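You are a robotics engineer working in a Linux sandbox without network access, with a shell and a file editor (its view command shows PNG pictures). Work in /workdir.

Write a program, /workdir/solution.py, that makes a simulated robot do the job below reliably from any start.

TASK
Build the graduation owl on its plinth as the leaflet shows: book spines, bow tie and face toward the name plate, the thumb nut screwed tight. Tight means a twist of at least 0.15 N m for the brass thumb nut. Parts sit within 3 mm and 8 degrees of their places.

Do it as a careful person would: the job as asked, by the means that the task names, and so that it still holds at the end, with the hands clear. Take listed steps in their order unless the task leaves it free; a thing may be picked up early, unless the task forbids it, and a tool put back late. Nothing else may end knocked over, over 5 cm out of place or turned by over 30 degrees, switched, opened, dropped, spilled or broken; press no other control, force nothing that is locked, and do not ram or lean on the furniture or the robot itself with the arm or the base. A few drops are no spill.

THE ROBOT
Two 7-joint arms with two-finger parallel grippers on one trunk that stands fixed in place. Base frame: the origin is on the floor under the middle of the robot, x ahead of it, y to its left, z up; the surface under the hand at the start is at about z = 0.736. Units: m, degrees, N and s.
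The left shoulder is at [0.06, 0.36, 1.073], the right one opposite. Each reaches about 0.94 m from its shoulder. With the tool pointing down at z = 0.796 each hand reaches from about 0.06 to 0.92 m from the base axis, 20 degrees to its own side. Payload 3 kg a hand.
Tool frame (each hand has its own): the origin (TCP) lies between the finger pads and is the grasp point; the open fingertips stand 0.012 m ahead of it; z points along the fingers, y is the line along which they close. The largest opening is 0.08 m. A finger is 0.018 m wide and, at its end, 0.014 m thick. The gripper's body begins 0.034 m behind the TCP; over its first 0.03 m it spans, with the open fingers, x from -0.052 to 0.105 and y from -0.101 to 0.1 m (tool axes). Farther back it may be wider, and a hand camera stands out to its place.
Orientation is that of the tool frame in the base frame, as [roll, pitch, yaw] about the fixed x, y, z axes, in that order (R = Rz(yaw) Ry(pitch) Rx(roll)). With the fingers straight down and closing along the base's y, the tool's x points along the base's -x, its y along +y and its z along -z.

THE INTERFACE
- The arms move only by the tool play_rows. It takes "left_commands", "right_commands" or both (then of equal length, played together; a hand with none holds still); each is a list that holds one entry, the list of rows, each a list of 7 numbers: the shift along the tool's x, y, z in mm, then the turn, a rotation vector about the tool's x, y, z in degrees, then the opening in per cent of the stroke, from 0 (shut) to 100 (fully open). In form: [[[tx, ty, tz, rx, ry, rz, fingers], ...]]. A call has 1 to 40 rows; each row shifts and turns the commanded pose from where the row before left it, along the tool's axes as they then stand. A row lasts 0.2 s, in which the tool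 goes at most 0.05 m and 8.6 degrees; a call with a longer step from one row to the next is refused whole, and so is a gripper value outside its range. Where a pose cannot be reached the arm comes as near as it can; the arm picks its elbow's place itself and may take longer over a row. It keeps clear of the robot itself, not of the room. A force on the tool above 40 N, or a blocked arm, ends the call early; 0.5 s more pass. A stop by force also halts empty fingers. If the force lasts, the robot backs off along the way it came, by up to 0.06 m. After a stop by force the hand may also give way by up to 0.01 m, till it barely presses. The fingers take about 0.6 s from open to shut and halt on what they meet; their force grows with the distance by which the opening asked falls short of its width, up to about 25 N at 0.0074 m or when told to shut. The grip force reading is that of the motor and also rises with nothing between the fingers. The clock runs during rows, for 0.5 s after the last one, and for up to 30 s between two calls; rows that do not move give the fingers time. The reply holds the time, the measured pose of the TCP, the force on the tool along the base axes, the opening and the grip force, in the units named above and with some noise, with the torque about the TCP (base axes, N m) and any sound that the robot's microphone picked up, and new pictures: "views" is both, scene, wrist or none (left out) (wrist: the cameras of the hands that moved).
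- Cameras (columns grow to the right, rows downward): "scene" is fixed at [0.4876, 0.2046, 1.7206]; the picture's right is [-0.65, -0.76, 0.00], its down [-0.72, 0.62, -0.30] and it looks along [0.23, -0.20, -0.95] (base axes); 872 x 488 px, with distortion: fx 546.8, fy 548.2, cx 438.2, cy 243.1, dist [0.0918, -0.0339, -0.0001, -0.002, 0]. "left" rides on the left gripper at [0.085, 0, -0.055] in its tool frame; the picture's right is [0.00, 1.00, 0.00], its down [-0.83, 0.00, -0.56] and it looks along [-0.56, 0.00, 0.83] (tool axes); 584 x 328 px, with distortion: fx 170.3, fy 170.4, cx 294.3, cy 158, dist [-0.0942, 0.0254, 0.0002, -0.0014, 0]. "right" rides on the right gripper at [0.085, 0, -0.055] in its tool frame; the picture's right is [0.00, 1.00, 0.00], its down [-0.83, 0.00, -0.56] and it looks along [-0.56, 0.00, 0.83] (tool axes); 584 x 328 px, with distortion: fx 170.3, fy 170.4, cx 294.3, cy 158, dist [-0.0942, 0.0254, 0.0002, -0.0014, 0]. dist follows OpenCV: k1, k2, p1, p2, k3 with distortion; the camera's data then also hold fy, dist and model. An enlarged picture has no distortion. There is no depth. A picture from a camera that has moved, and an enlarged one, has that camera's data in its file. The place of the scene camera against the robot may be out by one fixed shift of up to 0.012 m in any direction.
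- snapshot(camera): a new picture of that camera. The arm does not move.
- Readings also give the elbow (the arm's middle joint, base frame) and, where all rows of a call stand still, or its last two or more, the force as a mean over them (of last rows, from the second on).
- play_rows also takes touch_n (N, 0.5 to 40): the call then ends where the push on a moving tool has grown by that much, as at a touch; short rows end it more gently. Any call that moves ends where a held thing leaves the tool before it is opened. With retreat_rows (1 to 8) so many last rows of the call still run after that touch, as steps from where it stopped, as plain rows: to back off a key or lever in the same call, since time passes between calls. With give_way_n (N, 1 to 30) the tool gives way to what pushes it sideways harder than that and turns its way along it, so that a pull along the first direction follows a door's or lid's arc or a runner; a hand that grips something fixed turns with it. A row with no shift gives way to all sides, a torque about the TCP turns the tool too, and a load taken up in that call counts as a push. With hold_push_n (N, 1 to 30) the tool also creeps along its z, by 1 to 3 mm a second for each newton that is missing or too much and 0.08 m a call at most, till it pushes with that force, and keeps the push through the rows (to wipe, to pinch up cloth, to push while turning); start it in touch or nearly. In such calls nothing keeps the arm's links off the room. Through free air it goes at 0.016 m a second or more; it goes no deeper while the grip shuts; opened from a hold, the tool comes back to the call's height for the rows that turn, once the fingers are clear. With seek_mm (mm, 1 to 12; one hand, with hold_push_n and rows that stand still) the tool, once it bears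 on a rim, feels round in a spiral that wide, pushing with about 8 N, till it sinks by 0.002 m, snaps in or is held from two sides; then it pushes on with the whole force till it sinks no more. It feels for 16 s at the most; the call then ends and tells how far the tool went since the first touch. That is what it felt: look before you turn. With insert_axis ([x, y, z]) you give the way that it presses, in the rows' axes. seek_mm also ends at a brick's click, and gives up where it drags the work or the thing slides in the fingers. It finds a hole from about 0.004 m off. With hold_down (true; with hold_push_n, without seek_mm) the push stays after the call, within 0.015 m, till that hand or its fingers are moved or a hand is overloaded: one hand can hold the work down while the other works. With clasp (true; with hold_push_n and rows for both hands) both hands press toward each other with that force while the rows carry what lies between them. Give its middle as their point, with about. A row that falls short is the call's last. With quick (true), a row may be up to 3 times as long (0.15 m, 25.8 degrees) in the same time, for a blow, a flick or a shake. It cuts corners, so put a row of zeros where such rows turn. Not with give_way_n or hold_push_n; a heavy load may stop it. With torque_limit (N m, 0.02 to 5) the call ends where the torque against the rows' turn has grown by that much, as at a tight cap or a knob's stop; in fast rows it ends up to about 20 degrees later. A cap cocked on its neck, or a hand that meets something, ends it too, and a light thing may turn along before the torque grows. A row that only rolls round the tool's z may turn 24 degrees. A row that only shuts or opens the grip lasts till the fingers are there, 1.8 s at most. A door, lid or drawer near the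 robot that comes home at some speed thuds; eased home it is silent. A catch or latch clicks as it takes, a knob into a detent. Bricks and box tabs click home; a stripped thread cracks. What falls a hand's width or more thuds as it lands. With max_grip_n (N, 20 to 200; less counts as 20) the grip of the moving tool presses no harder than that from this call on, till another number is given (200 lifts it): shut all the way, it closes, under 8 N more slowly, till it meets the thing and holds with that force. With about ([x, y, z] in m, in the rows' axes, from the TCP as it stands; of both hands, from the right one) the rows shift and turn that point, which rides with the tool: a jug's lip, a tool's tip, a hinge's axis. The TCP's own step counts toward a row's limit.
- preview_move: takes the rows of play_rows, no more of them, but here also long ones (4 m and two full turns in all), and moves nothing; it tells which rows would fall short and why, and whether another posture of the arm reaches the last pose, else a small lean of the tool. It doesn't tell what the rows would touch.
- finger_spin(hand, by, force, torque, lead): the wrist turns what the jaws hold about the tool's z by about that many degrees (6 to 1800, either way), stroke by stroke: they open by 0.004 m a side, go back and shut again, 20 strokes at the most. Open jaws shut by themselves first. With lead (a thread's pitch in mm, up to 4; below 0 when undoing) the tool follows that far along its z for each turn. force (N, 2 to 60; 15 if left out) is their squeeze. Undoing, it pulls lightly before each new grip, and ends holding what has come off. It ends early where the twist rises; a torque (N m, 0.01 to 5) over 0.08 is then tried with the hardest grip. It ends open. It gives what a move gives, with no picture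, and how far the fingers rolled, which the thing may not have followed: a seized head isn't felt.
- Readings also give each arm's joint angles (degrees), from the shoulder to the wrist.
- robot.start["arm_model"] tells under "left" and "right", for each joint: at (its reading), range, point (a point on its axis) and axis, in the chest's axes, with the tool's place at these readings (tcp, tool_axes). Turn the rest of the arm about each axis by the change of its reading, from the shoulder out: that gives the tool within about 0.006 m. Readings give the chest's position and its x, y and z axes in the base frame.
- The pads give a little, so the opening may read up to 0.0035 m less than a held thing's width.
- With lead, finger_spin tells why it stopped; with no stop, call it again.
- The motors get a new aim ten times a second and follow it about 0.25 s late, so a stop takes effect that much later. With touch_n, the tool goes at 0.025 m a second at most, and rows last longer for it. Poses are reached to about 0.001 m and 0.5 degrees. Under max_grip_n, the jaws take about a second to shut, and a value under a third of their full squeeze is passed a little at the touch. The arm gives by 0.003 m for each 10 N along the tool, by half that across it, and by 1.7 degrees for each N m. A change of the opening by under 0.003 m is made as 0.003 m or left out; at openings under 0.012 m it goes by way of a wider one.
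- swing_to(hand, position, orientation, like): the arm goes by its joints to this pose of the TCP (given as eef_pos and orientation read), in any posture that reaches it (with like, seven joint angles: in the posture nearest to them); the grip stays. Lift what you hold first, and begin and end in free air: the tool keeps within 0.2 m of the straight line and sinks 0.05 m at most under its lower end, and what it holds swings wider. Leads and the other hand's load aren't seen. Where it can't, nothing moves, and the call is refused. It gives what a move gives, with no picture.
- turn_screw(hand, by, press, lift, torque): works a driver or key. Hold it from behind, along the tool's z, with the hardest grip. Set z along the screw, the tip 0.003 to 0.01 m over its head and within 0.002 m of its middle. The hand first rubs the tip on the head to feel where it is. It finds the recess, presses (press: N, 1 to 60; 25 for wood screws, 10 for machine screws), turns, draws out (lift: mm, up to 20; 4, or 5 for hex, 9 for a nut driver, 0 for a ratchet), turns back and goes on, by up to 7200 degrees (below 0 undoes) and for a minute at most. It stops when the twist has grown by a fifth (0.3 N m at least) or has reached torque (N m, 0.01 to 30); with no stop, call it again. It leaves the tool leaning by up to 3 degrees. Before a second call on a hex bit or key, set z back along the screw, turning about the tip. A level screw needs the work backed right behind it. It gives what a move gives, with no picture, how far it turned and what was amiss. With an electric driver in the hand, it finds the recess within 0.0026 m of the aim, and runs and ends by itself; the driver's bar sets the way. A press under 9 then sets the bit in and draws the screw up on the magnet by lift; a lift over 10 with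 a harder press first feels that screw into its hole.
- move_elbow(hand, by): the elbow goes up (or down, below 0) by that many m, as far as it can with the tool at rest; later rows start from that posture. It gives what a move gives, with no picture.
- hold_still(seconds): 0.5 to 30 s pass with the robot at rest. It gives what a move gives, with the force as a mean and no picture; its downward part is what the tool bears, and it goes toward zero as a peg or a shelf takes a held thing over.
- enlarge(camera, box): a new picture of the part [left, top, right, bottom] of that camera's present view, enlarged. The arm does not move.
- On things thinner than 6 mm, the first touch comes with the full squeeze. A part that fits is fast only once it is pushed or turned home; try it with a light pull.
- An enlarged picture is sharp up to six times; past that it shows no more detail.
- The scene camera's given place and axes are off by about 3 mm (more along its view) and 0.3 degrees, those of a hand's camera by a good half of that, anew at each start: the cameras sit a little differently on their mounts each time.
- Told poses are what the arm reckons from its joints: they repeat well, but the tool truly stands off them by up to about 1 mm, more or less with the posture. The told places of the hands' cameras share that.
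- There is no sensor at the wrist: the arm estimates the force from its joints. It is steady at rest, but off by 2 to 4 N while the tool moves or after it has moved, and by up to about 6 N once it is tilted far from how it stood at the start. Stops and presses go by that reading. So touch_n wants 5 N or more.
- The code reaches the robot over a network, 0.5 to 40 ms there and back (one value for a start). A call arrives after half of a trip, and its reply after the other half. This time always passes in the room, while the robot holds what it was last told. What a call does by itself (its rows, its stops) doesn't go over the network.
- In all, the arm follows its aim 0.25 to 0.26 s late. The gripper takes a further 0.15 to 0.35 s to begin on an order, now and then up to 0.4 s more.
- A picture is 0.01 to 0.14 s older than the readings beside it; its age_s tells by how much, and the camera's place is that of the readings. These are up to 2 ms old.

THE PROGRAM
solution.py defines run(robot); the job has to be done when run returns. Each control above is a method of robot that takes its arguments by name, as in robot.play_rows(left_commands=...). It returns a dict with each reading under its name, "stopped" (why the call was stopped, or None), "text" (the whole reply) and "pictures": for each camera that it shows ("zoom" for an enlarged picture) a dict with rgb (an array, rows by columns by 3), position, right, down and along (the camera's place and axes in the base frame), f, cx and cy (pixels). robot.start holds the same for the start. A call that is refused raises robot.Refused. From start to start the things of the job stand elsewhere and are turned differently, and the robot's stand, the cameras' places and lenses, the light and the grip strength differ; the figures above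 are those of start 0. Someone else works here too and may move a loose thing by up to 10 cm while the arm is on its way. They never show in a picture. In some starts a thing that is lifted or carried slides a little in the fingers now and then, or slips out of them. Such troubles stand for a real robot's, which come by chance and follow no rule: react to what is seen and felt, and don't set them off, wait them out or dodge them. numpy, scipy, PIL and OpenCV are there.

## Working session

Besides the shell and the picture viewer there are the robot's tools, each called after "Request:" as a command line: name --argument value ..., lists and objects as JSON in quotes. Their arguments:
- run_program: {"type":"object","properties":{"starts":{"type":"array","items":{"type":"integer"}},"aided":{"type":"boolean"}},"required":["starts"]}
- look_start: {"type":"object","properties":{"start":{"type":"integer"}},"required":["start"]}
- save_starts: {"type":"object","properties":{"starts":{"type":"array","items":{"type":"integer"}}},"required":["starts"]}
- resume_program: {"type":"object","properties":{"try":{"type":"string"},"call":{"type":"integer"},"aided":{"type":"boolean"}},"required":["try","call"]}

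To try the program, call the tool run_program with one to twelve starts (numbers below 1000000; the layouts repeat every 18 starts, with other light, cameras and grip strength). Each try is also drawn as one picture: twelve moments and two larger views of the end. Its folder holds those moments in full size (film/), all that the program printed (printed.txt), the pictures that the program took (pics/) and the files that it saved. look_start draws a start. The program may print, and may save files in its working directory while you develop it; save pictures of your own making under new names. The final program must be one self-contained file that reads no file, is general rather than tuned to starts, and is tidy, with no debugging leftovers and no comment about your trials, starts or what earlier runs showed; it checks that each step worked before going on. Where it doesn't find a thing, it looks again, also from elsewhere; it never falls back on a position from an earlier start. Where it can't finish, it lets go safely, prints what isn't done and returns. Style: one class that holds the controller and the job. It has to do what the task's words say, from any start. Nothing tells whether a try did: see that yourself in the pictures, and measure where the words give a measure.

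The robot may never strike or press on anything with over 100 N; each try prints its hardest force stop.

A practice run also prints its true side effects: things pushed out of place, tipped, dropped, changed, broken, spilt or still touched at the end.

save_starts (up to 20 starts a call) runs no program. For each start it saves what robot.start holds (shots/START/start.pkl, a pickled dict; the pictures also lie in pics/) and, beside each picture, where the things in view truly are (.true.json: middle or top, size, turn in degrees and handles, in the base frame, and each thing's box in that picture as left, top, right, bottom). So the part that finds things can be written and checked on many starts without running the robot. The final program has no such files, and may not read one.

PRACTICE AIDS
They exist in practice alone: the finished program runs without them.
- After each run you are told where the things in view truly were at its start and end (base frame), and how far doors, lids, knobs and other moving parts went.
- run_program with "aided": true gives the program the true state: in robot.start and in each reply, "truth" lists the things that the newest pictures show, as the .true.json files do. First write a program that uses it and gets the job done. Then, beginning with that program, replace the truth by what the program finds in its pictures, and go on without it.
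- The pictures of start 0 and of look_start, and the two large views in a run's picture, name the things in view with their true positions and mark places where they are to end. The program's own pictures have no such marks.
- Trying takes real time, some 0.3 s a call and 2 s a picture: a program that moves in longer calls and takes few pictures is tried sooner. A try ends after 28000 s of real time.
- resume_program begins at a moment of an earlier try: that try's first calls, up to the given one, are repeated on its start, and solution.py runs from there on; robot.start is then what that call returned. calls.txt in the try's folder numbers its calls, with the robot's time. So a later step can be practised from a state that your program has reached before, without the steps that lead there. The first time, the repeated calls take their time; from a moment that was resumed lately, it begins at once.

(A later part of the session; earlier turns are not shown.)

```bash
cd /workdir; sed -n 420,800p src/f_job.py
```

```text
                options.append((self.effort(hand, tool) + 4 * abs(tool[:3, 1] @ wanted) + 30 * rise
                                + 10 * self.hidden(hand, tool, points, name, *self.built)
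                                + 3 * gap(tool, arm.aim)[0] + gap(tool, arm.aim)[1] / 100, hand, tool))
        cost, hand, tool = min(options, key=lambda option: option[0], default=(np.inf, None, None))
        if not np.isfinite(cost):
            return []
        self.travel(hand, tool)
        return [self.close_up(hand, name, PALETTE)]

    def examine(self, name):
        """Measures a thing from two sides, and forgets it if it is not there."""
        views = self.look_at(name, 30) + self.look_at(name, -30)
        if not views:
            return
        (form, others), guess = self.single_out(name), self.known[name]
        centre = placed(guess, form.solids[0].corners).mean(0)
        guesses = [guess @ turn(Z, yaw) for yaw in (-20, 0, 20)]
        if name in SEATS and "book" not in name:
            guesses += turned_about(name, centre[:2], self.table.z, RESTS[name])
        quality, pose = locate(name, guesses, views, others, 6 * MM, form)
        if name in SEATS and (name in self.handled or quality < SURE):
            odd = best_of([unmask(name, pose, views, others),
                           tumble(name, placed(guess, centre_of(form))[0], views, others, 300)])
            quality, pose = odd if odd[0] > quality + 0.07 else (quality, pose)
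        if quality < FOUND:
            self.forget(name)
        else:
            self.note_resting(name, pose)

    def miss(self, name):
        self.suspects.add(name)
        raise RuntimeError(f"the {name} is not where it was")

    def measure(self, name, views, slack=(4, 4, 1, 0.5, 0.5, 10), turns=(0,)):
        """Measures a thing near its known place."""
        form, others = SHAPES[name], self.things(name)
        starts = [self.known[name] @ turn(Z, yaw) for yaw in turns]
        quality, pose = best_of(grade(form, start, views, others, slack) for start in starts)
        if quality < SURE:
            start = sweep(form, starts, views, 10 * MM, others)[0][1]
            quality, pose = best_of([(quality, pose), grade(form, start, views, others, slack)])
        if quality < FOUND:
            self.miss(name)
        self.note(name, pose)

    def check_surroundings(self, hand, point):
        """Makes sure that the loose things round a point have not been moved."""
        view = self.overview(hand, sharp=False)
        for name in set(self.known) - {"leaflet", *self.built, *self.suspects}:
            (form, others), pose = self.single_out(name), self.known[name]
            score, area = colour_score(form, pose, view, box(1, 1, 0)[::2] * 2 * MM, others)
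            if norm(pose[:3, 3] - point) < 0.22 and area > form.radius ** 2 / 3 and score.max() < -0.3 * area:
                if grade(form, pose, [self.close_up(hand, name)], others, (3, 3, 1, 1, 1, 5))[0] < FOUND / 2:
                    self.miss(name)

    def screened(self, hand, tool, name, pose):
        """The share of a thing at a pose that other things hide from a hand's camera."""
        eye, skin = (tool @ self.arms[hand].mount)[:3, 3], SHAPES[name].skin
        return (cast(self.single_out(name)[1], eye, placed(pose, skin[::len(skin) // 150]) - eye)[0] < 0.95).mean()

    def check_grasp(self):
        """Measures the thing in the hand. Tells whether it has stayed put since the last look."""
        held = self.held
        form, tool, others = SHAPES[held.name], self.tool(held.hand), self.things(held.name)
        if self.screened(held.hand, tool, held.name, tool @ held.pose) > 0.4:
            return True
        views = [self.close_up(held.hand, held.name)]

        def attempt(start, slack):
            quality, pose = grade(form, tool @ start, views, others, slack, 3 * MM, tool)
            way, angle = gap(inv(tool) @ pose, held.prior)
            return quality - 0.015 * (max(0, angle - 3) + max(0, way / MM - 3)), inv(tool) @ pose

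        quality, pose = attempt(held.prior, (1, 1, 1, 1.5, 3, 2))
        if quality < held.quality - 0.15 or not near(pose, held.prior, 1.5 * MM, 3):
            sinks = [shift(*-tool[2, :3] * depth * MM) for depth in (0, 4, 8)]
            starts = [pose] + [sink @ turn(Y, angle) @ held.prior for sink in sinks for angle in (-24, -12, 0, 12, 24)]
            loose, slid = best_of(attempt(start, (4, 1, 4, 4, 12, 4)) for start in starts)
            if loose > max(quality, FOUND - 0.1) + 0.1:
                quality, pose, held.prior = loose, slid, slid
        held.quality = quality
        if quality < FAINT:
            raise RuntimeError(f"the {held.name} has turned in the hand")
        steady, held.pose = matches(held.name, pose, held.pose, 1.2 * MM, 6 if "wing" in held.name else 2.5), pose
        self.note(held.name, tool @ pose)
        return steady

    def sight(self, over, name, marks):
        """Measures a thing from two places beside a pose of the loaded hand, with the same turn of
        the hand, and then takes the hand there. Each of the marks is a set of points to zoom in on."""
        hand, views, rays = self.held.hand, [], []
        tool, spot = over @ inv(self.held.pose), placed(self.known[name], marks[0])
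        tools = np.array([shift(*move * MM) @ tool for move in lathe([(35, 15), (60, 15), (85, 25), (60, 50)], 12)])
        tools[:, 2, 3] = self.headroom(hand, tools)
        eyes = (tools @ self.arms[hand].mount)[:, :3, 3] - spot.mean(0)
        costs = (self.effort(hand, tools) + 20 * norm(eyes, axis=1) + 20 * self.exposure(tools[:, :3, 3])
                 + [15 * self.hidden(hand, option, spot, name) for option in tools])
        for _ in range(2):
            totals = costs + sum(12 * np.maximum(0.7 - norm(unit(eyes) - ray, axis=1), 0) for ray in rays)
            best = min(np.argsort(totals)[:6], key=lambda k: totals[k] + 5 * (self.best_way(hand, tools[k])[0] > 10))
            rays.append(unit(eyes[best]))
            self.travel(hand, tools[best])
            for mark in marks:
                views.append(self.zoom(hand, placed(self.known[name], mark)))
                views[-1].screens.append((SHAPES[self.held.name], self.known[self.held.name]))
        self.measure(name, views, (3, 3, 2, 0.2, 0.2, 4))
        self.check_grasp()
        return views

    # ------------------------------------------------------------ planning

    def elbow_room(self, hand, tool, width, cloud):
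        """What it costs to have the hand at a pose among other things, and how wide it may open there."""
        for cost, extra, margin in ((0, 14, 7), (2, 11, 4), (5, 8, 1.5)):
            if rise_needed(self.arm_at(hand, tool, width + extra), cloud, self.table.z - margin * MM, margin * MM) <= 0:
                return cost, width + extra
        return np.inf, width + extra

    def fall(self, hand, tool, width, cloud):
        """How far above a pose the hand has to stop and let go, to keep clear."""
        return max(0, rise_needed([(PALM, tool)], cloud, self.table.z, 3 * MM), *(
            rise_needed(self.arm_at(hand, tool, opening), cloud, self.table.z, MM) for opening in (width, width + 12)))

    def contortion(self, hand, tool):
        """What it costs an arm to come down to a tool pose from its first posture; 0 if no joint nears its end."""
        model, over, best = self.arms[hand].model, at(z=100) @ tool, np.inf
        for way in swings(self.chest @ kinematics(model, np.array(model["at"]))[0], over):
            miss, spare, _ = rehearse(model, model["at"], inv(self.chest) @ [*way[::2], blend(over, tool, 0.5), tool])
            best = min(best, max(0, miss[-3:].max() / MM - 2) + max(0, 4 - spare[-3:, 3:].min()))
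            if not best:
                break
        return best

    def free_spots(self, name, count):
        """Well spread, handy places on the bare table with room for a thing."""
        own = widen(relief([(SHAPES[name], self.known[name])]), 8 * MM) > 0
        taken = relief(self.single_out(name)[1]) > 0
        room = ndimage.distance_transform_edt((self.table.bare | own & (not self.held)) & ~taken) * CELL
        merit = np.minimum(room, 0.09) - 0.25 * abs(GRID[..., 0] - 0.66) - 0.08 * abs(GRID[..., 1])
        needed, out = min(norm(np.ptp(SHAPES[name].corners, axis=0)[:2]) / 2, 0.05) + 12 * MM, self.exposure(GRID)
        merit = np.where((room > needed) & (out < 0.14), merit - 0.3 * out - np.maximum(out - 0.06, 0), -np.inf)
        spots = []
        while len(spots) < count and np.isfinite(merit.max()):
            spots.append(GRID[np.unravel_index(merit.argmax(), merit.shape)])
            merit[norm(GRID - spots[-1], axis=-1) < 0.08] = -np.inf
        return spots

    def stops(self, name):
        """Places where a part may be put down to be gripped anew, and what each costs."""
        wing, upright = "wing" in name, RESTS[name][-2:] if name == "tassel" else RESTS[name][:1]
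        rests = list(zip(RESTS[name][1:], (3, 2)) if wing else zip(upright, (0, 0)))  # a wing: tab up or down
        places = [(self.known["stand"] @ at(0, -30, 58) @ hook, 1) for hook in HOOKS if wing and "stand" in self.known]
        places += [(place, price + 40 * self.exposure(spot)) for spot in self.free_spots(name, 5)
                   for rest, price in rests for place in turned_about(name, spot, self.table.z, [rest])[::2]]
        return [place for place, _ in places], [price for _, price in places]

    def rate(self, grips, places):
        """For each place of a thing, each hand and each grip: the arm's effort there and on its way up."""
        places, poses = np.reshape(places, (-1, 4, 4)), np.array([grip.pose for grip in grips])
        lowest = np.transpose([(placed(grip.pose, hand_shape(min(80, round(grip.width + 8))).corners)
                                @ places[:, 2, :3].T).min(0) + places[:, 2, 3] for grip in grips])
        place, grip = np.nonzero(lowest > self.table.z)
        tools, costs = places[place] @ poses[grip], np.full((len(places), 2, len(grips)), np.inf)
        lifted = tools.copy()
        lifted[:, 2, 3] = self.table.z + (POST + 40) * MM
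        for side, hand in enumerate(HANDS):
            costs[place, side, grip] = np.maximum(self.effort(hand, tools), self.effort(hand, lifted))
        return costs.reshape(len(places), 2 * len(grips))

    def plan(self, name, goals, grips=None):
        """The cheapest way to bring a thing to one of some poses: its cost and its first move.
        What hinders a grip at a place is worked out only once it lies on the cheapest route."""
        held, cloud = self.held, self.cloud(name)
        grips = list(grips or clear_of_table(name, shift(z=-self.table.z) @ self.known[name]))
        grips += [Record(pose=inv(held.pose), width=held.width, cost=0)] if held else []
        options = [(hand, grip) for hand in HANDS for grip in grips]
        gripping = np.array([grip.cost + 3 * self.tried[hand, grip.pose.tobytes()] for hand, grip in options], float)
        places, checked = [self.known[name], *goals], set()
        costs = self.rate(grips, places) + UNCHECKED
        if held:
            costs[0] = [0 if hand == held.hand and grip is grips[-1] else np.inf for hand, grip in options]
            gripping[len(grips) - 1::len(grips)] = np.inf
            checked.add((0, costs[0].argmin()))
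        ends, direct = 1 + len(goals), True
        while True:
            cost, route = cheapest_route(costs[0] + (0 if held else gripping), costs[ends:], costs[1:ends], gripping)
            if direct and cost > REGRIP + 3 * UNCHECKED:
                stops, prices = self.stops(name)
                costs = np.vstack([costs, self.rate(grips, stops) + np.reshape(prices, (-1, 1)) / 2 + UNCHECKED])
                places, direct = places + stops, False
                continue
            if not np.isfinite(cost):
                return Record(cost=cost)
            visits = [0] + [ends + stop for _, stop in route[:-1]] + [1 + route[-1][1]]
            fresh = {(place, option) for k, (option, _) in enumerate(route) for place in visits[k:k + 2]} - checked
            if not fresh:
                hand, grip = options[route[0][0]]
                return Record(cost=cost, hand=hand, grip=grip, goal=places[visits[1]], last=len(route) == 1)
            for place, option in fresh:
                hand, grip = options[option]
                fits = held and grip is grips[-1] or slips_over(self.single_out(name)[0], places[place], grip)
                final = place < ends and places[place] is not places[0]
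                costs[place, option] += (self.hindrance(name, places[place], hand, grip, cloud, final) - UNCHECKED
                                         if fits else np.inf)
            checked |= fresh

    def hindrance(self, name, place, hand, grip, cloud, final):
        """What the things around and the ends of the joints add to the cost of a grip on a thing at a place."""
        tool = place @ grip.pose
        if final and name == "nut" and tool[2, 2] > -0.997:
            return np.inf
        if final and "wing" in name and not self.held:  # it turns a little as it is gripped: keep well off the post
            cloud = np.vstack([cloud, placed(self.known["plinth"], lathe([(10, 176), (8, POST + 6)]) * MM)])
        if final:
            fall = self.fall(hand, tool, grip.width, cloud) / MM
            cost = fall / FALLS.get(name, 3) if fall < LONGEST_FALLS.get(name, 70) - (0 if self.held else 2) else np.inf
        else:
            cost = self.elbow_room(hand, tool, grip.width, cloud)[0]
        if cost < 50:
            unseen = self.screened(hand, at(z=20) @ tool, name, at(z=20) @ place)
            cost += 20 * max(0, unseen - (0.4 if final and "wing" not in name else 0.1))
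            cost += self.contortion(hand, tool) if self.effort(hand, tool) > 0.7 else 0
        return cost

    # ------------------------------------------------------------ handling

    def approach(self, name, hand, grip):
        """Looks at a thing and puts the open fingers round it, unless it is too far from where it was taken to be."""
        planned, views = self.known[name], []
        self.arms[hand].jaws = min(80, self.elbow_room(hand, planned @ grip.pose, grip.width, self.cloud(name))[1])
        self.travel(hand, at(z=100) @ planned @ grip.pose)
        self.check_surroundings(hand, planned[:3, 3])
        slack = (4, 4, 2, 4, 4, 10) if "wing" in name or planned[2, 2] < 0.999 else (4, 4, 2, 0.5, 0.5, 10)
        views.append(self.close_up(hand, name))
        self.measure(name, views, slack, (-10, 0, 10))
        if not near(self.known[name], planned, 7 * MM, 15):
            return False
        self.travel(hand, at(z=45) @ self.known[name] @ grip.pose)
        views.append(self.close_up(hand, name))
        self.measure(name, views, slack, (-6, 0, 6))
        if grade(SHAPES[name], self.known[name], views[1:], self.things(name), (1, 1, 1, 1, 1, 2))[0] < FAINT:
            self.miss(name)
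        self.note_resting(name, self.known[name])
        self.tried[hand, grip.pose.tobytes()] += 1
        if np.isinf(self.elbow_room(hand, at(z=1) @ self.known[name] @ grip.pose, grip.width, self.cloud(name))[0]):
            return False
        self.reach(hand, [at(z=height) @ self.known[name] @ grip.pose for height in (30, 0)], touch_n=TOUCH)
        return True

    def pick(self, name, hand, grip):
        """Grips a thing and lifts it."""
        if not self.approach(name, hand, grip):
            return
        pose = self.known[name]
        self.squeeze(hand)
        self.handled.add(name)
        width, prior = self.opening(hand) + 1, inv(self.tool(hand)) @ pose
        if 3.5 < width < grip.width + 5:
            self.held = Record(name=name, hand=hand, width=width, prior=prior, pose=prior, quality=SURE)
        if not self.held or width < grip.width - 5:
            self.suspects.add(name)
            raise RuntimeError(f"the fingers did not close on the {name} as they should")
        self.table.bare |= widen(relief([(SHAPES[name], pose)], self.table.z + 5 * MM), 5 * MM) > 0
        self.reach(hand, [at(z=20) @ pose @ grip.pose], pace=8)
        self.check_grasp()

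    def lower(self, goal, height, touch=TOUCH):
        """Brings the held thing gently to a height in millimetres over a pose, or till it touches.
        Gives the height that it got to."""
        self.follow(self.held.hand, [at(z=height) @ goal @ inv(self.held.pose)], touch_n=touch)
        return (self.known[self.held.name][2, 3] - goal[2, 3]) / MM

    def hover(self, goal, height):
        """Holds the thing in the hand exactly over a pose."""
        self.travel(self.held.hand, at(z=height + 6) @ goal @ inv(self.held.pose))
        for _ in range(4):
            steady = self.check_grasp()
            self.reach(self.held.hand, [at(z=height) @ goal @ inv(self.held.pose)], pace=5)
            if steady:
                return

    def release(self, extra=11):
        """Opens the fingers by some millimetres and lifts the hand off the thing."""
        held, self.held = self.held, None
        self.set_jaws(held.hand, held.width + extra)
        self.reach(held.hand, [at(z=45) @ self.tool(held.hand)], pace=15)

    def put_down(self, goal):
        """Sets the held thing on the table, or a wing in the stand."""
        name = self.held.name
        if placed(goal, SHAPES[name].corners)[:, 2].min() > self.table.z + 8 * MM:
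            return self.insert("stand", inv(self.known["stand"]) @ goal, HOOK_MARKS, 14, 8)
        self.hover(goal, 8)
        if self.lower(goal, 0) > 4:
            raise RuntimeError(f"something is in the way of the {name}")
        self.release()
        self.note(name, goal)

    def insert(self, base, seat, marks, entry, depth):
        """Lowers the held part to its seat on another thing. It meets that thing at a height entry
        over the seat, and has found its way in once it is lower by depth; both in millimetres.
        The part stays in the hand if that, on a close look, has no room to set it down."""
        held = self.held
        for _ in range(3):
            self.sight(at(z=entry + 5) @ self.known[base] @ seat, base, marks)
            goal = self.known[base] @ seat
            self.hover(goal, entry + 4)
            stop = self.fall(held.hand, goal @ inv(held.pose), held.width, self.cloud(held.name)) / MM
            if stop >= LONGEST_FALLS.get(held.name, 70):
                return
            inside = max(entry - depth, stop)
            if self.lower(goal, inside) < inside + 2 and (
                    self.check_grasp() or matches(held.name, self.known[held.name], at(z=inside) @ goal, 2.5 * MM, 10)):
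                if self.lower(goal, stop) > stop + 10:  # it binds till it has turned a little in the fingers
                    self.lower(goal, stop, 2 * TOUCH)
                self.release()
                self.known[held.name] = goal
                return
            self.reach(held.hand, [at(z=entry + 12) @ goal @ inv(held.pose)], pace=10)
        raise RuntimeError(f"the {held.name} does not go onto the {base}")

    def screw_on(self, seat):
        """Sets the held nut on the thread and screws it down. If it stands on the post's tip, it is tried all round."""
        self.sight(at(z=14) @ self.known["plinth"] @ seat, "plinth", POST_MARKS)
        for aside in 0 * Z, *lathe([(1.5, 0)], 6), 0 * Z:
            goal = at(*aside) @ self.known["plinth"] @ seat
            self.hover(goal, 12)
            if self.lower(goal, 6) < 7.7:
                break
        hand, self.held, self.known["nut"] = self.held.hand, None, goal
        self.tighten(hand)

    def tighten(self, hand):
        """Screws the nut between the fingers down, with the tassel in its place. It is tight once it has twice
        running borne the twist asked for without following: it forces the jaws apart or takes the owl along."""
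        for tolerance in (3.5, 4, 5, 6.5):
            self.spin_down(hand)
            self.view_tassel(hand)
            if near(self.built["tassel"], OWL["tassel"], 5 * MM, tolerance):
                break
            self.straddle(hand, KNOB)
            self.spin(hand, by=-150, lead=-PITCH)
            self.straighten_tassel(hand)
            self.straddle(hand, KNOB)
        else:
            raise RuntimeError("the tassel does not stay in its place")
        signs, depth, seat = 0, PRESSES[0], self.built["tassel"]
        for _ in range(16):
            twist, spread = self.nip_up(hand, depth)
            firm = self.follow_owl(hand) > 8 or spread > 0.75
            signs = (signs + 1) * (firm and twist > TWIST)
            depth, self.tight = PRESSES[1] if firm else depth, signs == 2
            dragged = rotvec(inv(self.built["tassel"]) @ seat)[2]
            if dragged > 3:
                self.rub_back(hand, min(1.4 * dragged, 10))
            if self.tight:
                return self.reach(hand, [at(z=35) @ self.tool(hand)], pace=15)
        raise RuntimeError("the nut does not get tight")

    def spin(self, hand, **how):
        """Spins the nut. The hand and the owl may creep over the table together as it does."""
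        before = self.tool(hand)
        self.reading = self.robot.finger_spin(hand=hand, force=15, **how)
        self.arms[hand].aim, self.arms[hand].jaws = self.tool(hand), 36
        for name in ("plinth", "nut"):
            self.note(name, shift(*(self.tool(hand) - before)[:2, 3]) @ self.known[name])
        if self.opening(hand) < 21.5:
            self.arms[hand].jaws = self.opening(hand)
            self.miss("nut")

    def spin_down(self, hand):
        """Spins the nut till its twist rises twice running or the owl turns along."""
        arm, stops = self.arms[hand], 0
        for _ in range(20):
            self.spin(hand, by=40 if stops else 450, torque=SNUG, lead=PITCH)
            stops = (stops + 1) * ("twist" in self.reading["text"])
            if self.follow_owl(hand) > 30 or stops == 2:
                return
            over = (self.known["tassel"] @ KNOB - arm.aim)[:3, 3]
            self.follow(hand, [shift(*over) @ level(arm.aim @ DOWN) @ DOWN])
        raise RuntimeError("the nut does not come down the thread")
```

```bash
cd /workdir; sed -n 800,1140p src/f_job.py
```

```text
        raise RuntimeError("the nut does not come down the thread")

    def press_board(self, hand, stroke, depth):
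        """Presses the owl to the table with the open fingertips on both sides of the tassel's cord, ready for a
        clockwise stroke. They lean, so that their ridges cannot catch under the nut. Gives the rows for one
        millimetre down and for one degree of the stroke."""
        middle = self.known["tassel"] @ at(z=14)
        strokes = [[middle @ turn(Z, yaw + side * stroke / 2) @ DOWN @ turn(Y, lean) for side in (1, -1)]
                   for yaw in (0, 180) for lean in (20, -20)]
        start = min(strokes, key=lambda ends: sum(min(self.effort(hand, end), 9) + self.best_way(hand, end)[0]
                                                  for end in ends))[0]
        sink, screw = np.kron(np.eye(2), -start[2, :3])
        self.travel(hand, at(z=25) @ start)
        self.reach(hand, [at(z=6) @ start], touch_n=TOUCH)
        self.follow(hand, [start], pace=4)
        self.play(hand, [depth / 2 * sink] * 2)
        return sink, screw

    def nip_up(self, hand, depth):
        """Turns the nut on by one flat. Gives the twist felt and the millimetres by which it forced the jaws apart."""
        arm = self.arms[hand]
        sink, screw = self.press_board(hand, FLAT, depth)
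        arm.jaws = 0
        self.play(hand, [STILL] * 3)
        torques, openings = [], [self.opening(hand)]
        for _ in range(5):
            self.play(hand, [FLAT / 10 * screw] * 2)
            torques.append(self.reading[hand + "_wrist_torque"][2])
            openings.append(self.opening(hand))
        arm.jaws = 36
        self.play(hand, [STILL] * 4)
        twist = max(torques) - self.reading[hand + "_wrist_torque"][2]
        self.play(hand, [-(depth + 8) * sink])
        arm.aim = self.tool(hand)
        return twist, np.diff(openings).clip(0).sum()

    def rub_back(self, hand, degrees):
        """Turns the mortarboard back, which the fingertips drag along within its play on the post."""
        arm = self.arms[hand]
        arm.jaws = 44
        sink, screw = self.press_board(hand, -degrees, PRESSES[2])
        self.play(hand, [-degrees / 4 * screw] * 4 + [STILL] * 2 + [-(PRESSES[2] + 8) * sink])
        arm.aim, arm.jaws = self.tool(hand), 36
        self.follow_owl(hand)

    def straddle(self, hand, place):
        """Brings the open fingers down on both sides of a place on the tassel."""
        tools = [self.known["tassel"] @ place @ turn(Z, yaw) @ DOWN for yaw in (0, 180)]
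        tool = min(tools, key=lambda tool: min(self.effort(hand, tool), 9) + self.best_way(hand, tool)[0])
        self.travel(hand, at(z=30) @ tool)
        self.reach(hand, [tool], touch_n=TOUCH)

    def view_tassel(self, hand):
        self.straddle(hand, at(25, 0, 55))
        self.follow_owl(hand)

    def straighten_tassel(self, hand):
        """Leads the tassel back to its place, with its knot loosely between the fingers."""
        self.view_tassel(hand)
        self.straddle(hand, at(3, 0, 4) @ KNOT)
        for opening in (23, 19, 15.5, 12):
            self.set_jaws(hand, opening)
        start, goal = self.known["tassel"], self.places("tassel")[0]
        hold = inv(start) @ self.arms[hand].aim
        self.reach(hand, [blend(start, goal, share / 4) @ hold for share in range(5)], pace=2)
        self.set_jaws(hand, 36)
        self.note("tassel", goal)

    def follow_owl(self, hand):
        """Measures the owl and its tassel anew under a hand at the nut. Gives the degrees that the owl has turned."""
        before, nut = self.known["plinth"], [(SHAPES["nut"], self.known["nut"])]
        views = [self.overview(hand, sharp=False), self.zoom(hand, placed(self.known["tassel"], lathe([(50, 0)]) * MM))]
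        guess = sweep(self.owl, [before @ turn(Z, yaw) for yaw in range(0, 360, 5)], views, 8 * MM, nut)[0][1]
        guess = fit(self.owl, guess, views, (4, 4, 0.1, 0.1, 0.1, 5), nut, 6 * MM)[0]
        self.note("plinth", max(guess, guess @ turn(Z, 180), key=lambda pose: (  # it looks much alike both ways round
            agreement(self.owl, pose, views, nut, 70)[0] / MM ** 2 - gap(pose, before)[1])))
        self.note("plinth", level(fit(SHAPES["plinth"], self.known["plinth"], views, (0.3, 0.3, 0.1, 0.1, 0.1, 5),
                                      self.things("plinth"), 6 * MM)[0]))
        self.known["nut"] = self.known["plinth"] @ OWL["nut"]
        tassel = tassel_swing(level(self.known["tassel"]), views, self.things("tassel"))
        quality, seen = grade(SHAPES["tassel"], tassel, views, self.things("tassel"), (2, 2, 1, 0.1, 0.1, 4))
        if quality > FOUND:
            x, y, _ = (inv(tassel) @ seen @ KNOT)[:3, 3]
            self.note("tassel", tassel @ turn(Z, np.degrees(np.arctan2(y, x))))
        return gap(before, self.known["plinth"])[1]

    def mount(self, goal):
        """Puts the held part in its place on the owl and checks it there, unless the hand has no room."""
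        name, hand, seat = self.held.name, self.held.hand, inv(self.known["plinth"]) @ goal
        if "wing" in name:
            self.insert("body", inv(OWL["body"]) @ seat, SLOT_MARKS, 14, 8)
        elif name == "nut":
            self.screw_on(seat)
        else:
            self.insert("plinth", seat, POST_MARKS, POST - seat[2, 3] / MM, 27)
        if self.held:
            return
        self.measure(name, [self.close_up(hand, name)], (1, 1, 3, 3, 3, 5))
        if not self.accept(name):
            raise RuntimeError(f"the {name} does not sit in its place")

    def accept(self, name):
        """Counts a part as mounted if it was last seen in its place."""
        middle = shift(*SHAPES[name].middle * ("wing" in name))
        place = inv(self.known["plinth"]) @ self.known[name] @ middle
        for seat in self.seats[name]:
            if near(place, seat @ middle, 3.5 * MM, PLAY.get(name, 7)) and (self.tight or name != "nut"):
                self.built[name] = seat
                self.note("plinth", self.known["plinth"])
                self.owl = owl_shape(self.built)
                return True
        return False

    def set_aside(self):
        """Lays the held thing on a free spot, turned so that it comes to lie well."""
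        held, cloud = self.held, self.cloud(self.held.name)
        spots = [shift(*spot, self.table.z) @ turn(Z, yaw) for spot in self.free_spots(held.name, 8)
                 for yaw in range(0, 360, 30)]
        tools, costs = landings(held.name, held.pose)
        tools = np.reshape(spots, (-1, 1, 4, 4)) @ tools
        costs = costs + self.effort(held.hand, tools) + np.linspace(0, 3, len(spots))[:, None]
        for tool in tools[np.isfinite(costs)][np.argsort(costs[np.isfinite(costs)])]:
            if self.elbow_room(held.hand, tool, held.width + 9, cloud)[0] < 3 and not self.contortion(held.hand, tool):
                self.travel(held.hand, at(z=30) @ tool)
                self.lower(tool @ held.pose, 0, 6)
                self.release(20)
                return self.forget(held.name)
        raise RuntimeError(f"there is no room to lay the {held.name} down")

    def recover(self):
        """Gets the hands clear and empty after a failed step."""
        for hand in HANDS:
            if not self.held and self.arms[hand].jaws < self.opening(hand) - 1:
                self.set_jaws(hand, self.opening(hand) + 10)
            if self.tool(hand)[2, 3] < HIGH - 0.06:
                self.follow(hand, [at(z=50) @ self.tool(hand)], pace=15)
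        if self.held:
            self.set_aside()

    # ------------------------------------------------------------ the steps

    def bring(self, name, goals, limit=np.inf):
        """Gets a thing into a hand that can take it to one of the poses that goals() gives, by way of other
        places if it has to be gripped anew. Gives that pose, or None where the way costs more than a limit."""
        for _ in range(14):
            if name not in self.known:
                self.survey(name)
            if name not in self.known:
                raise RuntimeError(f"the {name} is not to be seen")
            move = self.plan(name, goals())
            if self.held and np.isinf(move.cost):
                self.set_aside()
            elif not self.held and move.cost >= limit:
                return None
            elif not self.held:
                self.pick(name, move.hand, move.grip)
            elif move.last:
                return move.goal
            else:
                self.put_down(move.goal)
                limit -= REGRIP
        raise RuntimeError(f"the {name} could not be gripped well")

    def places(self, name):
        return [self.known["plinth"] @ seat for seat in self.seats[name]]

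    def add(self, name):
        """Mounts a part; where that is awkward, other things are moved first."""
        if name in self.known:
            if name == "nut" and near(self.known[name], self.places(name)[0], 12 * MM, 180):
                move = self.plan(name, [self.known[name]], seating_grips(name))
                if np.isfinite(move.cost) and self.approach(name, move.hand, move.grip):
                    self.tighten(move.hand)
            if self.accept(name):
                return
        limit = AWKWARD
        for _ in range(8):
            goal = self.bring(name, lambda: self.places(name), limit)
            up = self.known[name][2]
            if goal is not None:
                self.mount(goal)
            elif np.isinf(limit) or max(up[2], up[0] * ("wing" in name)) < 0.85:
                self.fish_out(name)
            elif not (self.clear_way(self.loose(name), name, self.places(name)) or self.bring_in_reach(name, "nut")):
                limit = np.inf
            if name in self.built:
                return
        raise RuntimeError(f"no grip takes the {name} to its place")

    def shift_to(self, name, goals):
        """Puts a thing at one of some poses on the table, if it can."""
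        goal = self.bring(name, lambda: goals) if goals else None
        if goal is not None:
            self.put_down(goal)
        return goal is not None

    def loose(self, but):
        return [name for name in SEATS if name in self.known and name not in (but, *self.built)]

    def plan_without(self, others, name, goals, grips=None):
        """The plan for a part if some other things were not there."""
        known = dict(self.known)
        for other in others:
            self.forget(other)
        move = self.plan(name, goals, grips)
        self.known = known
        return move

    def arm_in(self, name, move):
        """The arm at the beginning and at the end of a move."""
        return [piece for pose in (self.known[name], move.goal)
                for piece in self.arm_at(move.hand, pose @ move.grip.pose, move.grip.width + 14)]

    def clear_way(self, others, name, goals, grips=None):
        """Moves the one of some things that hinders a good grip on a part most. Tells whether it did."""
        move = self.plan_without(others, name, goals, grips)
        if move.cost >= (np.inf if grips else AWKWARD):
            return False
        arm = self.arm_in(name, move)
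        others = [other for other in others if meets(arm, other, self.known[other], 7 * MM)]
        return any(self.shift_to(other, [place for place in self.stops(other)[0] if not meets(arm, other, place)])
                   for other in sorted(others, key=lambda other: self.plan_without([other], name, goals, grips).cost))

    def fish_out(self, name):
        """Picks up anyhow a part that has tipped over or is hemmed in, and lays it down better.
        Where no grip is free, a neighbour is moved away first."""
        goals, grips = [self.known[name]], list(makeshift_grips(name, self.known[name], self.table.z))
        move = self.plan(name, goals, grips)
        if np.isfinite(move.cost):
            self.pick(name, move.hand, move.grip)
        elif not self.clear_way(self.loose(name) + ["plinth"] * ("tassel" not in self.built), name, goals, grips):
            raise RuntimeError(f"no grip is free on the {name}")
        if self.held:
            self.set_aside()

    def outlook(self, place, names, limit=np.inf):
        """What it would cost, up to a limit, to mount some parts in turn with the plinth at a place."""
        known, built, total = dict(self.known), dict(self.built), 0
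        for name in names:
            if total < limit:
                self.note("plinth", place)
                cost = self.plan(name, self.places(name)).cost
                if cost > AWKWARD:  # it helps if only loose parts are in the way, or if it can at least be fetched
                    cost = min(cost, AWKWARD + self.plan_without(self.loose(name), name, self.places(name)).cost,
                               2 * AWKWARD + self.plan(name, [self.known[name]]).cost)
                total += min(cost, 3 * AWKWARD)
                self.built[name] = self.seats[name][0]
        self.known, self.built = known, built
        return total

    def haulage(self, place, cloud):
        """What it costs to carry the plinth to a place, by how far and high it goes and how cramped it is there."""
        here, form = self.known["plinth"], SHAPES["plinth"]
        track = [(form, blend(here, place, share)) for share in np.linspace(0, 1, 7)]
        rise = rise_needed(track, cloud, self.table.z, 12 * MM)
        way, angle = gap(here, place)
        return (REGRIP + 200 * rise + 30 * way + angle / 60 + 60 * self.exposure(place[:3, 3])
                + 4 * (rise_needed([(form, place)], cloud, 0, 30 * MM) > 0))

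    def bring_in_reach(self, *names):
        """Turns or moves the plinth by its post if that makes some parts much easier to mount. Tells whether it did."""
        if "tassel" in self.built:
            return False
        here, cloud = self.known["plinth"], self.cloud("plinth")
        names = [name for name in names if name in self.known and name not in self.built]
        spots = [here[:2, 3] - (back, 0) for back in (0, 0.02, 0.04)] + self.free_spots("plinth", 8)
        places = [place for spot in spots for place in turned_about("plinth", spot, self.table.z, RESTS["plinth"])]
        places = np.array([here] + [p for p in places if rise_needed([(SHAPES["plinth"], p)], cloud, 0, 8 * MM) <= 0])
        moving = np.array([0] + [self.haulage(place, cloud) for place in places[1:]])
        hopes, doubts, costs = moving.copy(), np.zeros(len(places)), np.full(len(places), np.inf)
        for name in names:
            fetch = self.plan_without(["plinth", *self.loose(name)], name, [self.known[name]])
            arm = self.arm_in(name, fetch) if np.isfinite(fetch.cost) else []
            doubts += [15 * meets(arm, "plinth", place) for place in places]
            grips = seating_grips(name)
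            ends = self.rate(grips, places @ self.seats[name][0]) + [grip.cost for grip in grips] * 2
            hopes += np.minimum((ends + np.minimum(self.rate(grips, self.known[name]), 8)).min(1), 100)
        best = 0
        for _ in range(11):
            cost = moving[best] + self.plan("plinth", [places[best]]).cost if best else 0
            costs[best] = cost + self.outlook(places[best], names, costs.min() - cost)
            doubts += min(costs[best] - hopes[best], 100) * (0.2 * near(places, places[best], 0.09, 360)
                                                             + 0.8 * near(places, places[best], 0.05, 40))
            untried = np.flatnonzero(np.isinf(costs) & (hopes + 6 < costs.min()))
            if not len(untried):
                break
            best = untried[np.argmin((hopes + doubts)[untried])]
        return bool(costs.argmin()) and self.shift_to("plinth", [places[costs.argmin()]])

    def pair_wings(self, *wings):
        """Settles which wing goes to which side, and first."""
        if not all(wing in self.known for wing in wings):
            raise RuntimeError("a wing is not to be seen")
        costs = np.minimum([[self.plan(wing, [self.known["plinth"] @ seat]).cost for seat in SEATS[wing]]
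                            for wing in wings], 100)
        sides = (0, 1) if np.trace(costs) <= np.trace(costs[::-1]) else (1, 0)
        order = np.argsort(costs[(0, 1), sides])
        self.known.update(zip(wings, [self.known[wings[k]] for k in order]))
        self.seats.update(zip(wings, [[SEATS["wing"][sides[k]]] for k in order]))

    def persist(self, step, *names):
        """Tries a step on some parts several times, with a new look at everything in between."""
        self.suspects.clear()
        self.tried.clear()
        self.setbacks.clear()
        for attempt in range(12):
            try:
                if attempt:
                    self.recover()
                    self.survey(*names)
                return step(*names)
            except Exception as trouble:
                print(f"Trouble: {trouble}.")
                self.setbacks += [self.heading] * bool(self.heading)
        raise RuntimeError("a step failed too often")

    def withdraw(self):
        """Lays down what is still in a hand and takes both hands away."""
        with suppress(Exception):
            self.recover()
        for hand in HANDS:
            with suppress(Exception):
                self.park(hand)

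    def build(self):
        parts = list(SEATS)
        with suppress(Exception):
            self.persist(self.survey, *parts)
            for number, name in enumerate(parts):
                if name == "wing":
                    self.persist(self.pair_wings, "wing", "second wing")
                if name in LOOK_AHEAD:
                    self.persist(self.bring_in_reach, *parts[number:number + LOOK_AHEAD[name]])
                self.persist(self.add, name)
        self.withdraw()
        missing = [name for name in parts if name not in self.built]
        print(f"Not done: {', '.join(missing)}." if missing else "The owl is built and its nut is tight.")


def run(robot):
    OwlBuilder(robot).build()
```

```bash
cd /workdir; sed -n 1,240p src/a_geom.py; sed -n 285,348p src/a_geom.py
```

```text
"""Builds the graduation owl on its plinth.

Every thing is a union of painted convex solids. The hand cameras find the things by
their colours and measure them by their edges; a planner picks grips, with regrips where
they are needed; each part is measured in the hand, set down and checked in its place.
Poses are 4 x 4 matrices in metres; shapes are written in millimetres, angles in degrees.
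"""
import itertools
from collections import Counter
from contextlib import suppress
from functools import lru_cache
from types import SimpleNamespace as Record

import cv2
import numpy as np
from numpy.linalg import inv, norm
from scipy import ndimage
from scipy.spatial import ConvexHull
from scipy.spatial.transform import Rotation

MM = 1e-3
X, Y, Z = np.eye(3)
HANDS = ("left", "right")
POST, SLOT = 197, 17  # height of the post; a wing's slot from the body's middle
TAB, BRIDGE = -15.5, 43.6  # a wing's tab from its plate; height of the underside of its bridge

# Hue and its spread, least and most saturation, least and most brightness (the table's is 1).
COLOURS = {
    "red": (1, 9, 0.28, 1, 0.1, 9), "green": (136, 18, 0.16, 0.8, 0.1, 9),
    "blue": (213, 8, 0.28, 0.9, 0.1, 9), "pages": (40, 14, 0.12, 0.33, 0.15, 9),
    "indigo": (233, 10, 0.21, 0.6, 0.08, 9), "belly": (229, 14, 0.1, 0.24, 0.4, 9),
    "orange": (31, 7, 0.5, 0.9, 0.2, 9), "eye": (27, 16, 0.1, 0.5, 0.05, 9),
    "tan": (26, 6, 0.24, 0.55, 0.2, 9), "white": (40, 999, 0, 0.13, 0.6, 9),
    "black": (0, 999, 0, 0.22, 0.14, 0.7), "brass": (40, 8, 0.5, 1, 0.08, 9),
    "yellow": (43, 10, 0.48, 1, 0.2, 9), "brown": (20, 8, 0.17, 0.58, 0.12, 0.95),
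    "plate": (41, 7, 0.35, 0.9, 0.12, 9), "wood": (31, 6, 0.28, 0.66, 0.3, 9),
    "pad": (0, 999, 0, 0.3, 0, 0.45), "steel": (0, 999, 0, 0.15, 0.45, 9),
    "table": (0, 999, 0, 0.1, 0.5, 9), "hole": (0, 1, 9, 9, 9, 9), "any": (0, 1, 9, 9, 9, 9),
}
PAINT = {name: number for number, name in enumerate(COLOURS)}
PALETTE = np.array(list(COLOURS.values()), np.float32)
GLARE = PALETTE * np.float32([1, 1.4, 0.5, 1, 0.5, 1.6])  # the same, allowing for sheen and shade close up
GLARE[PAINT["tan"], 3] = 0.68  # beside the wooden stand a wing takes on a deeper colour
GLARE[PAINT["pages"]] = 35, 20, 0.06, 0.45, 0, 14  # pages turn brown or black in the hand's shade
GLARE[PAINT["black"], 4:] = 0, 9  # black may be pitch dark, or shine as brightly as the table


# ---------------------------------------------------------------- poses

def shift(x=0.0, y=0.0, z=0.0):
    pose = np.eye(4)
    pose[:3, 3] = x, y, z
    return pose


def at(x=0.0, y=0.0, z=0.0):
    """A shift in millimetres."""
    return shift(x * MM, y * MM, z * MM)


def turn(axis, degrees=1.0):
    pose = np.eye(4)
    pose[:3, :3] = cv2.Rodrigues(np.radians(degrees) * np.asarray(axis, float))[0]
    return pose


def rotvec(pose):
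    return Rotation.from_matrix(pose[..., :3, :3]).as_rotvec(degrees=True)


def gap(a, b):
    """Distance and angle between two poses."""
    cosine = ((a[..., :3, :3] * b[..., :3, :3]).sum((-1, -2)) - 1) / 2
    return (norm(a[..., :3, 3] - b[..., :3, 3], axis=-1),
            np.degrees(np.arccos(np.clip(cosine, -1, 1))))


def near(a, b, distance, degrees):
    way, angle = gap(a, b)
    return (way < distance) & (angle < degrees)


def blend(a, b, share):
    pose = a @ turn(rotvec(inv(a) @ b), share)
    pose[:3, 3] += share * (b[:3, 3] - a[:3, 3])
    return pose


def placed(pose, points):
    return points @ np.swapaxes(pose[..., :3, :3], -1, -2) + pose[..., None, :3, 3]


def unit(vectors):
    return vectors / np.sqrt(dot(vectors, vectors) + 1e-24)[..., None]


def dot(a, b):
    return np.einsum("...i,...i", a, b)


def cross(a, b, ahead=np.array([1, 2, 0])):
    return (a * b.take(ahead, -1) - a.take(ahead, -1) * b).take(ahead, -1)


def level(pose):
    """The nearest upright pose."""
    return shift(*pose[:3, 3]) @ turn(Z, np.degrees(np.arctan2(pose[1, 0], pose[0, 0])))


# ---------------------------------------------------------------- shapes

def box(x, y, z):
    """Corners of a box; each side is a half width or a (low, high) pair."""
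    return np.array(list(itertools.product(*[s if np.ndim(s) else (-s, s) for s in (x, y, z)])), float)


def lathe(profile, sides=24):
    """Points of a solid of revolution about z, from (radius, height) pairs."""
    angles = np.arange(sides) * 2 * np.pi / sides
    return np.array([(r * np.cos(a), r * np.sin(a), z) for r, z in profile for a in angles])


def solid(paint, points, pitch=1.5):
    """A convex solid: its planes, points all over its skin and, every pitch (0: none), a point on
    its edges with the edge's direction and the normals of the faces that meet there."""
    points = np.asarray(points, float) * MM
    hull = ConvexHull(points)
    faces, rim = hull.equations, []
    for face, (corners, neighbours) in enumerate(zip(hull.simplices, hull.neighbors)):
        for k, other in enumerate(neighbours):
            if pitch and other > face and faces[face, :3] @ faces[other, :3] < 0.9999:
                a, b = points[np.delete(corners, k)]
                count = int(round(norm(b - a) / (pitch * MM)))
                rim += [(a + (b - a) * (i + 0.5) / count, unit(b - a), faces[face, :3], faces[other, :3])
                        for i in range(count)]
    skin, spacing = [], np.clip(np.ptp(points, axis=0).max() / 25, 2.5 * MM, 7 * MM)
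    for corners in points[hull.simplices]:
        count = int(norm(corners - np.roll(corners, 1, 0), axis=1).max() / spacing) + 1
        i, j = np.tril_indices(count + 1)
        skin.append(np.c_[count - i, i - j, j] @ corners / count)
    planes = faces[np.unique(faces.round(5) + 0.0, axis=0, return_index=True)[1]]
    return Record(paint=PAINT[paint], corners=points[hull.vertices], planes=planes,
                  rim=np.reshape(rim, (-1, 4, 3)), skin=np.vstack(skin), volume=hull.volume)


def shape(*solids):
    corners = np.vstack([s.corners for s in solids])
    middle = (corners.min(0) + corners.max(0)) / 2
    return Record(solids=solids, corners=corners[ConvexHull(corners).vertices], middle=middle,
                  radius=norm(corners - middle, axis=1).max(),
                  planes=np.vstack([s.planes for s in solids]).astype(np.float32),
                  ends=np.cumsum([0] + [len(s.planes) for s in solids]),
                  rim=np.vstack([s.rim for s in solids]), skin=np.vstack([s.skin for s in solids]))


def bore(height):
    """The square hole for the post, drawn as a plug."""
    return solid("hole", box(5.33, 5.33, (-0.05, height + 0.05)), 0.7)


def book_shape(paint, x, y):
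    return shape(solid(paint, box(x, y, (14, 16))), solid(paint, box(x, y, (0, 2)), 4),
                 solid(paint, box(x, (-y, 2.7 - y), (2, 14))),
                 solid("pages", box(x - 1.5, (2.7 - y, y - 1.5), (2, 14)), 0), bore(16))


def body_shape():
    profile = [(20.5, 0), (24.9, 7), (26.8, 16), (27.5, 26), (26.3, 40), (23.1, 52)]
    radii, heights = np.transpose(profile)
    x, z = (lathe([(1, 0), (0.7, 0), (0.35, 0)], 16)[:, :2] * (18.8, 21.6) + (0, 26)).T
    belly = np.c_[x, -np.sqrt((np.interp(z, heights, radii) + 0.7) ** 2 - x ** 2), z]
    return shape(solid("indigo", lathe(profile, 32), 2), solid("belly", belly, 4), bore(52),
                 *[solid("orange", box(4.5, (-27, -18), (0, 5)) + 8.5 * side * X, 0) for side in (1, -1)],
                 *[solid("hole", box(1.8, 5.3, (50, 52.05)) + SLOT * side * X, 0.7) for side in (1, -1)])


def head_shape():
    profile = [(19, 0), (25.2, 6), (27.4, 14), (27.5, 24), (26, 33), (20.1, 40)]
    eye = lathe([(11.5, -21), (11.5, -28.3)], 16)[:, [0, 2, 1]] + 22 * Z
    return shape(solid("indigo", lathe(profile, 32), 2), bore(40),
                 *[solid("eye", placed(turn(Z, 24 * side), eye), 3) for side in (1, -1)],
                 solid("orange", [(-4, -26, 15), (4, -26, 15), (0, -26, 8), (0, -34, 12)], 0))


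def wing_shape():
    half = np.array([(2.1, 0.2), (11.9, 10.4), (17.9, 29.4), (13.5, 44.6), (10.5, 46.5)])
    outline = np.vstack([half, half * (-1, 1)])
    bevel = (outline - (0, 23)) * (0.953, 0.964) + (0, 23)
    plate = [(side * x, y, z) for side in (1, -1) for x, edge in ((2.6, outline), (3.4, bevel)) for y, z in edge]
    tab = np.vstack([box(1.5, 5, (32.6, BRIDGE)), box(0.9, 4.4, (29.5, 29.5))]) + TAB * X
    return shape(solid("tan", plate, 1), solid("tan", box((TAB - 1.5, -3.4), 5, (BRIDGE, 46.3)), 0.7),
                 solid("tan", tab, 0.7))


def collar_shape():
    loop = np.vstack([box((2.9, 2.9), (-27.5, -23.7), (3.9, 8.1)), box((14, 14), (-27.5, -23.7), (0, 12))])
    return shape(solid("red", box(2.9, (-28.4, -13.3), (3.4, 8.6))), bore(12),
                 solid("white", lathe([(13.6, 0), (13.6, 12)], 32)),
                 *[solid("red", loop * (side, 1, 1)) for side in (1, -1)])


def board_shape():
    return shape(solid("black", box(27.9, 27.9, (12, 16))), solid("black", lathe([(18.5, 0), (18.5, 12)]), 3),
                 bore(16))


def tassel_shape():
    return shape(solid("brass", lathe([(10.4, 0), (10.4, 6)]), 1),
                 solid("any", lathe([(3.5, -0.05), (3.5, 6.05)], 16), 1),
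                 solid("yellow", lathe([(2, 10), (2, 43)], 12)[:, [2, 1, 0]] + 3 * Z),
                 solid("yellow", lathe([(3, -5), (5.1, 3), (1.5, 5.5)], 12) + 46.5 * X, 3),
                 solid("yellow", lathe([(5.1, -26), (5.5, -9), (3, -5)], 12) + 46.5 * X, 3))


def nut_shape():
    return shape(solid("brass", lathe([(12.45, 0), (12.45, 10.9), (8.95, 14.9)]), 1),
                 solid("hole", lathe([(3.1, -0.05), (3.1, 10)], 16), 0.7))


def plinth_shape():
    return shape(solid("brown", box(54.7, 42.1, (0, 14)), 3), solid("plate", box(30, (-43, -42), (1.5, 12)), 0),
                 solid("any", box(5, 5, (14, 176)), 3),
                 solid("any", np.vstack([box(5, 5, (176, 176)), box(2.8, 2.8, (180, 180))]), 1),
                 solid("brass", lathe([(2.95, 180), (2.95, 195.6), (2, POST)], 16), 0.7))


def stand_shape():
    towers = [np.array((SLOT * side, -30, 0)) for side in (1, -1)]
    return shape(solid("wood", box(37.3, 64.6, (0, 8.5)), 3), solid("wood", box(22.5, (-41.8, -18.2), (8.5, 40)), 3),
                 solid("wood", lathe([(8.9, 8.5), (8.9, 46)], 16) + (-20, 35, 0), 3),
                 *[solid("wood", box(5.95, 9.4, (40, 58)) + tower, 1) for tower in towers],
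                 *[solid("any", box(2.9, 6.3, (57, 58.05)) + tower, 1) for tower in towers])


def leaflet_shape():
    return shape(solid("any", np.vstack([box(210, (0, 2), (0, 0)), box(210, (143, 145), (262, 262))]), 0))


@lru_cache(None)
def hand_shape(opening):


def lying(form, down):
    """The pose of a shape on a table at height zero, with a direction of its own pointing down."""
    pose = turn(unit(cross(down, -Z) + 1e-6 * Y), np.degrees(np.arccos(-down[2])))
    return shift(z=-placed(pose, form.corners)[:, 2].min()) @ pose


def resting_poses(form, symmetric):
    """The different ways in which a shape can lie on a table, the upright one first."""
    centre, faces = centre_of(form), ConvexHull(form.corners).equations
    height = -(faces @ np.r_[centre, 1])
    feet = centre + faces[:, :3] * height[:, None]
    stable = (feet @ faces[:, :3].T + faces[:, 3]).max(1) < 1e-6
    downs = [-Z]
    for down in faces[stable][np.argsort(height[stable]), :3]:
        if max(np.dot(downs, down)) < 0.9 and not (symmetric and min(abs(np.dot(downs, Z) - down[2])) < 0.01):
            downs.append(down)
    return [lying(form, down) for down in downs]


def cast(things, origin, rays):
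    """Casts rays at (shape, pose) pairs: how far each gets, in its own length, and the paint
    (-1: nothing) and the normal that it meets."""
    reach = np.full(len(rays), np.inf)
    paint, normal = np.full(len(rays), -1), np.zeros((len(rays), 3))
    for form, pose in things:
        start, ways = (origin - pose[:3, 3]) @ pose[:3, :3], rays @ pose[:3, :3]
        along = unit(ways) @ (form.middle - start)
        close = np.flatnonzero(norm(form.middle - start) ** 2 - along ** 2 < form.radius ** 2)
        if not len(close):
            continue
        slope = form.planes[:, :3] @ ways[close].T.astype(np.float32) + np.float32(1e-12)
        meet = -(form.planes @ np.r_[start, 1]).astype(np.float32)[:, None] / slope
        enter, leave = np.where(slope < 0, meet, 0), np.where(slope < 0, np.inf, meet)
        for piece, a, b in zip(form.solids, form.ends, form.ends[1:]):
            first = enter[a:b].max(0)
            hit = np.flatnonzero((first > 0) & (first < leave[a:b].min(0)) & (first < reach[close]))
            reach[close[hit]], paint[close[hit]] = first[hit], piece.paint
            normal[close[hit]] = piece.planes[enter[a:b, hit].argmax(0), :3] @ pose[:3, :3].T
    return reach, paint, normal


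SHAPES = {
    "leaflet": leaflet_shape(), "plinth": plinth_shape(), "stand": stand_shape(),
    "red book": book_shape("red", 42, 27.9), "green book": book_shape("green", 38, 26.9),
    "blue book": book_shape("blue", 34, 25.9), "body": body_shape(), "head": head_shape(),
    "mortarboard": board_shape(), "tassel": tassel_shape(), "nut": nut_shape(),
    "collar": collar_shape(), "wing": wing_shape(),
}
SHAPES["second wing"] = SHAPES["wing"]
FIXTURES = ("leaflet", "plinth", "stand")
LOOK_ALIKE = {"plinth": 180, "red book": 180, "green book": 180, "blue book": 180, "body": 180, "head": 90}
REVERSIBLE = ("red book", "green book", "blue book", "collar")  # the same either way up
SYMMETRY = {"mortarboard": 90, "nut": 15}
RESTS = {name: [np.eye(4)] if name in FIXTURES else resting_poses(form, name in SYMMETRY)
         for name, form in SHAPES.items()}
RESTS["tassel"][-2:] = [lying(SHAPES["tassel"], np.array([-0.44, y, -0.88])) for y in (0.18, -0.18)]  # on ring and tuft
PEG = at(-20, 35, 46)  # the tassel's place on the stand

CELL = 2.5 * MM
GRID = np.dstack(np.mgrid[0.35:1.15:CELL, -0.65:0.8:CELL])
LOOSE = 6, 6, 6, 15, 15, 15  # mm and degrees by which a rough guess at a fallen part may be off
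FAINT, FOUND, SURE = 0.55, 0.75, 1.05  # grades of a fit
```

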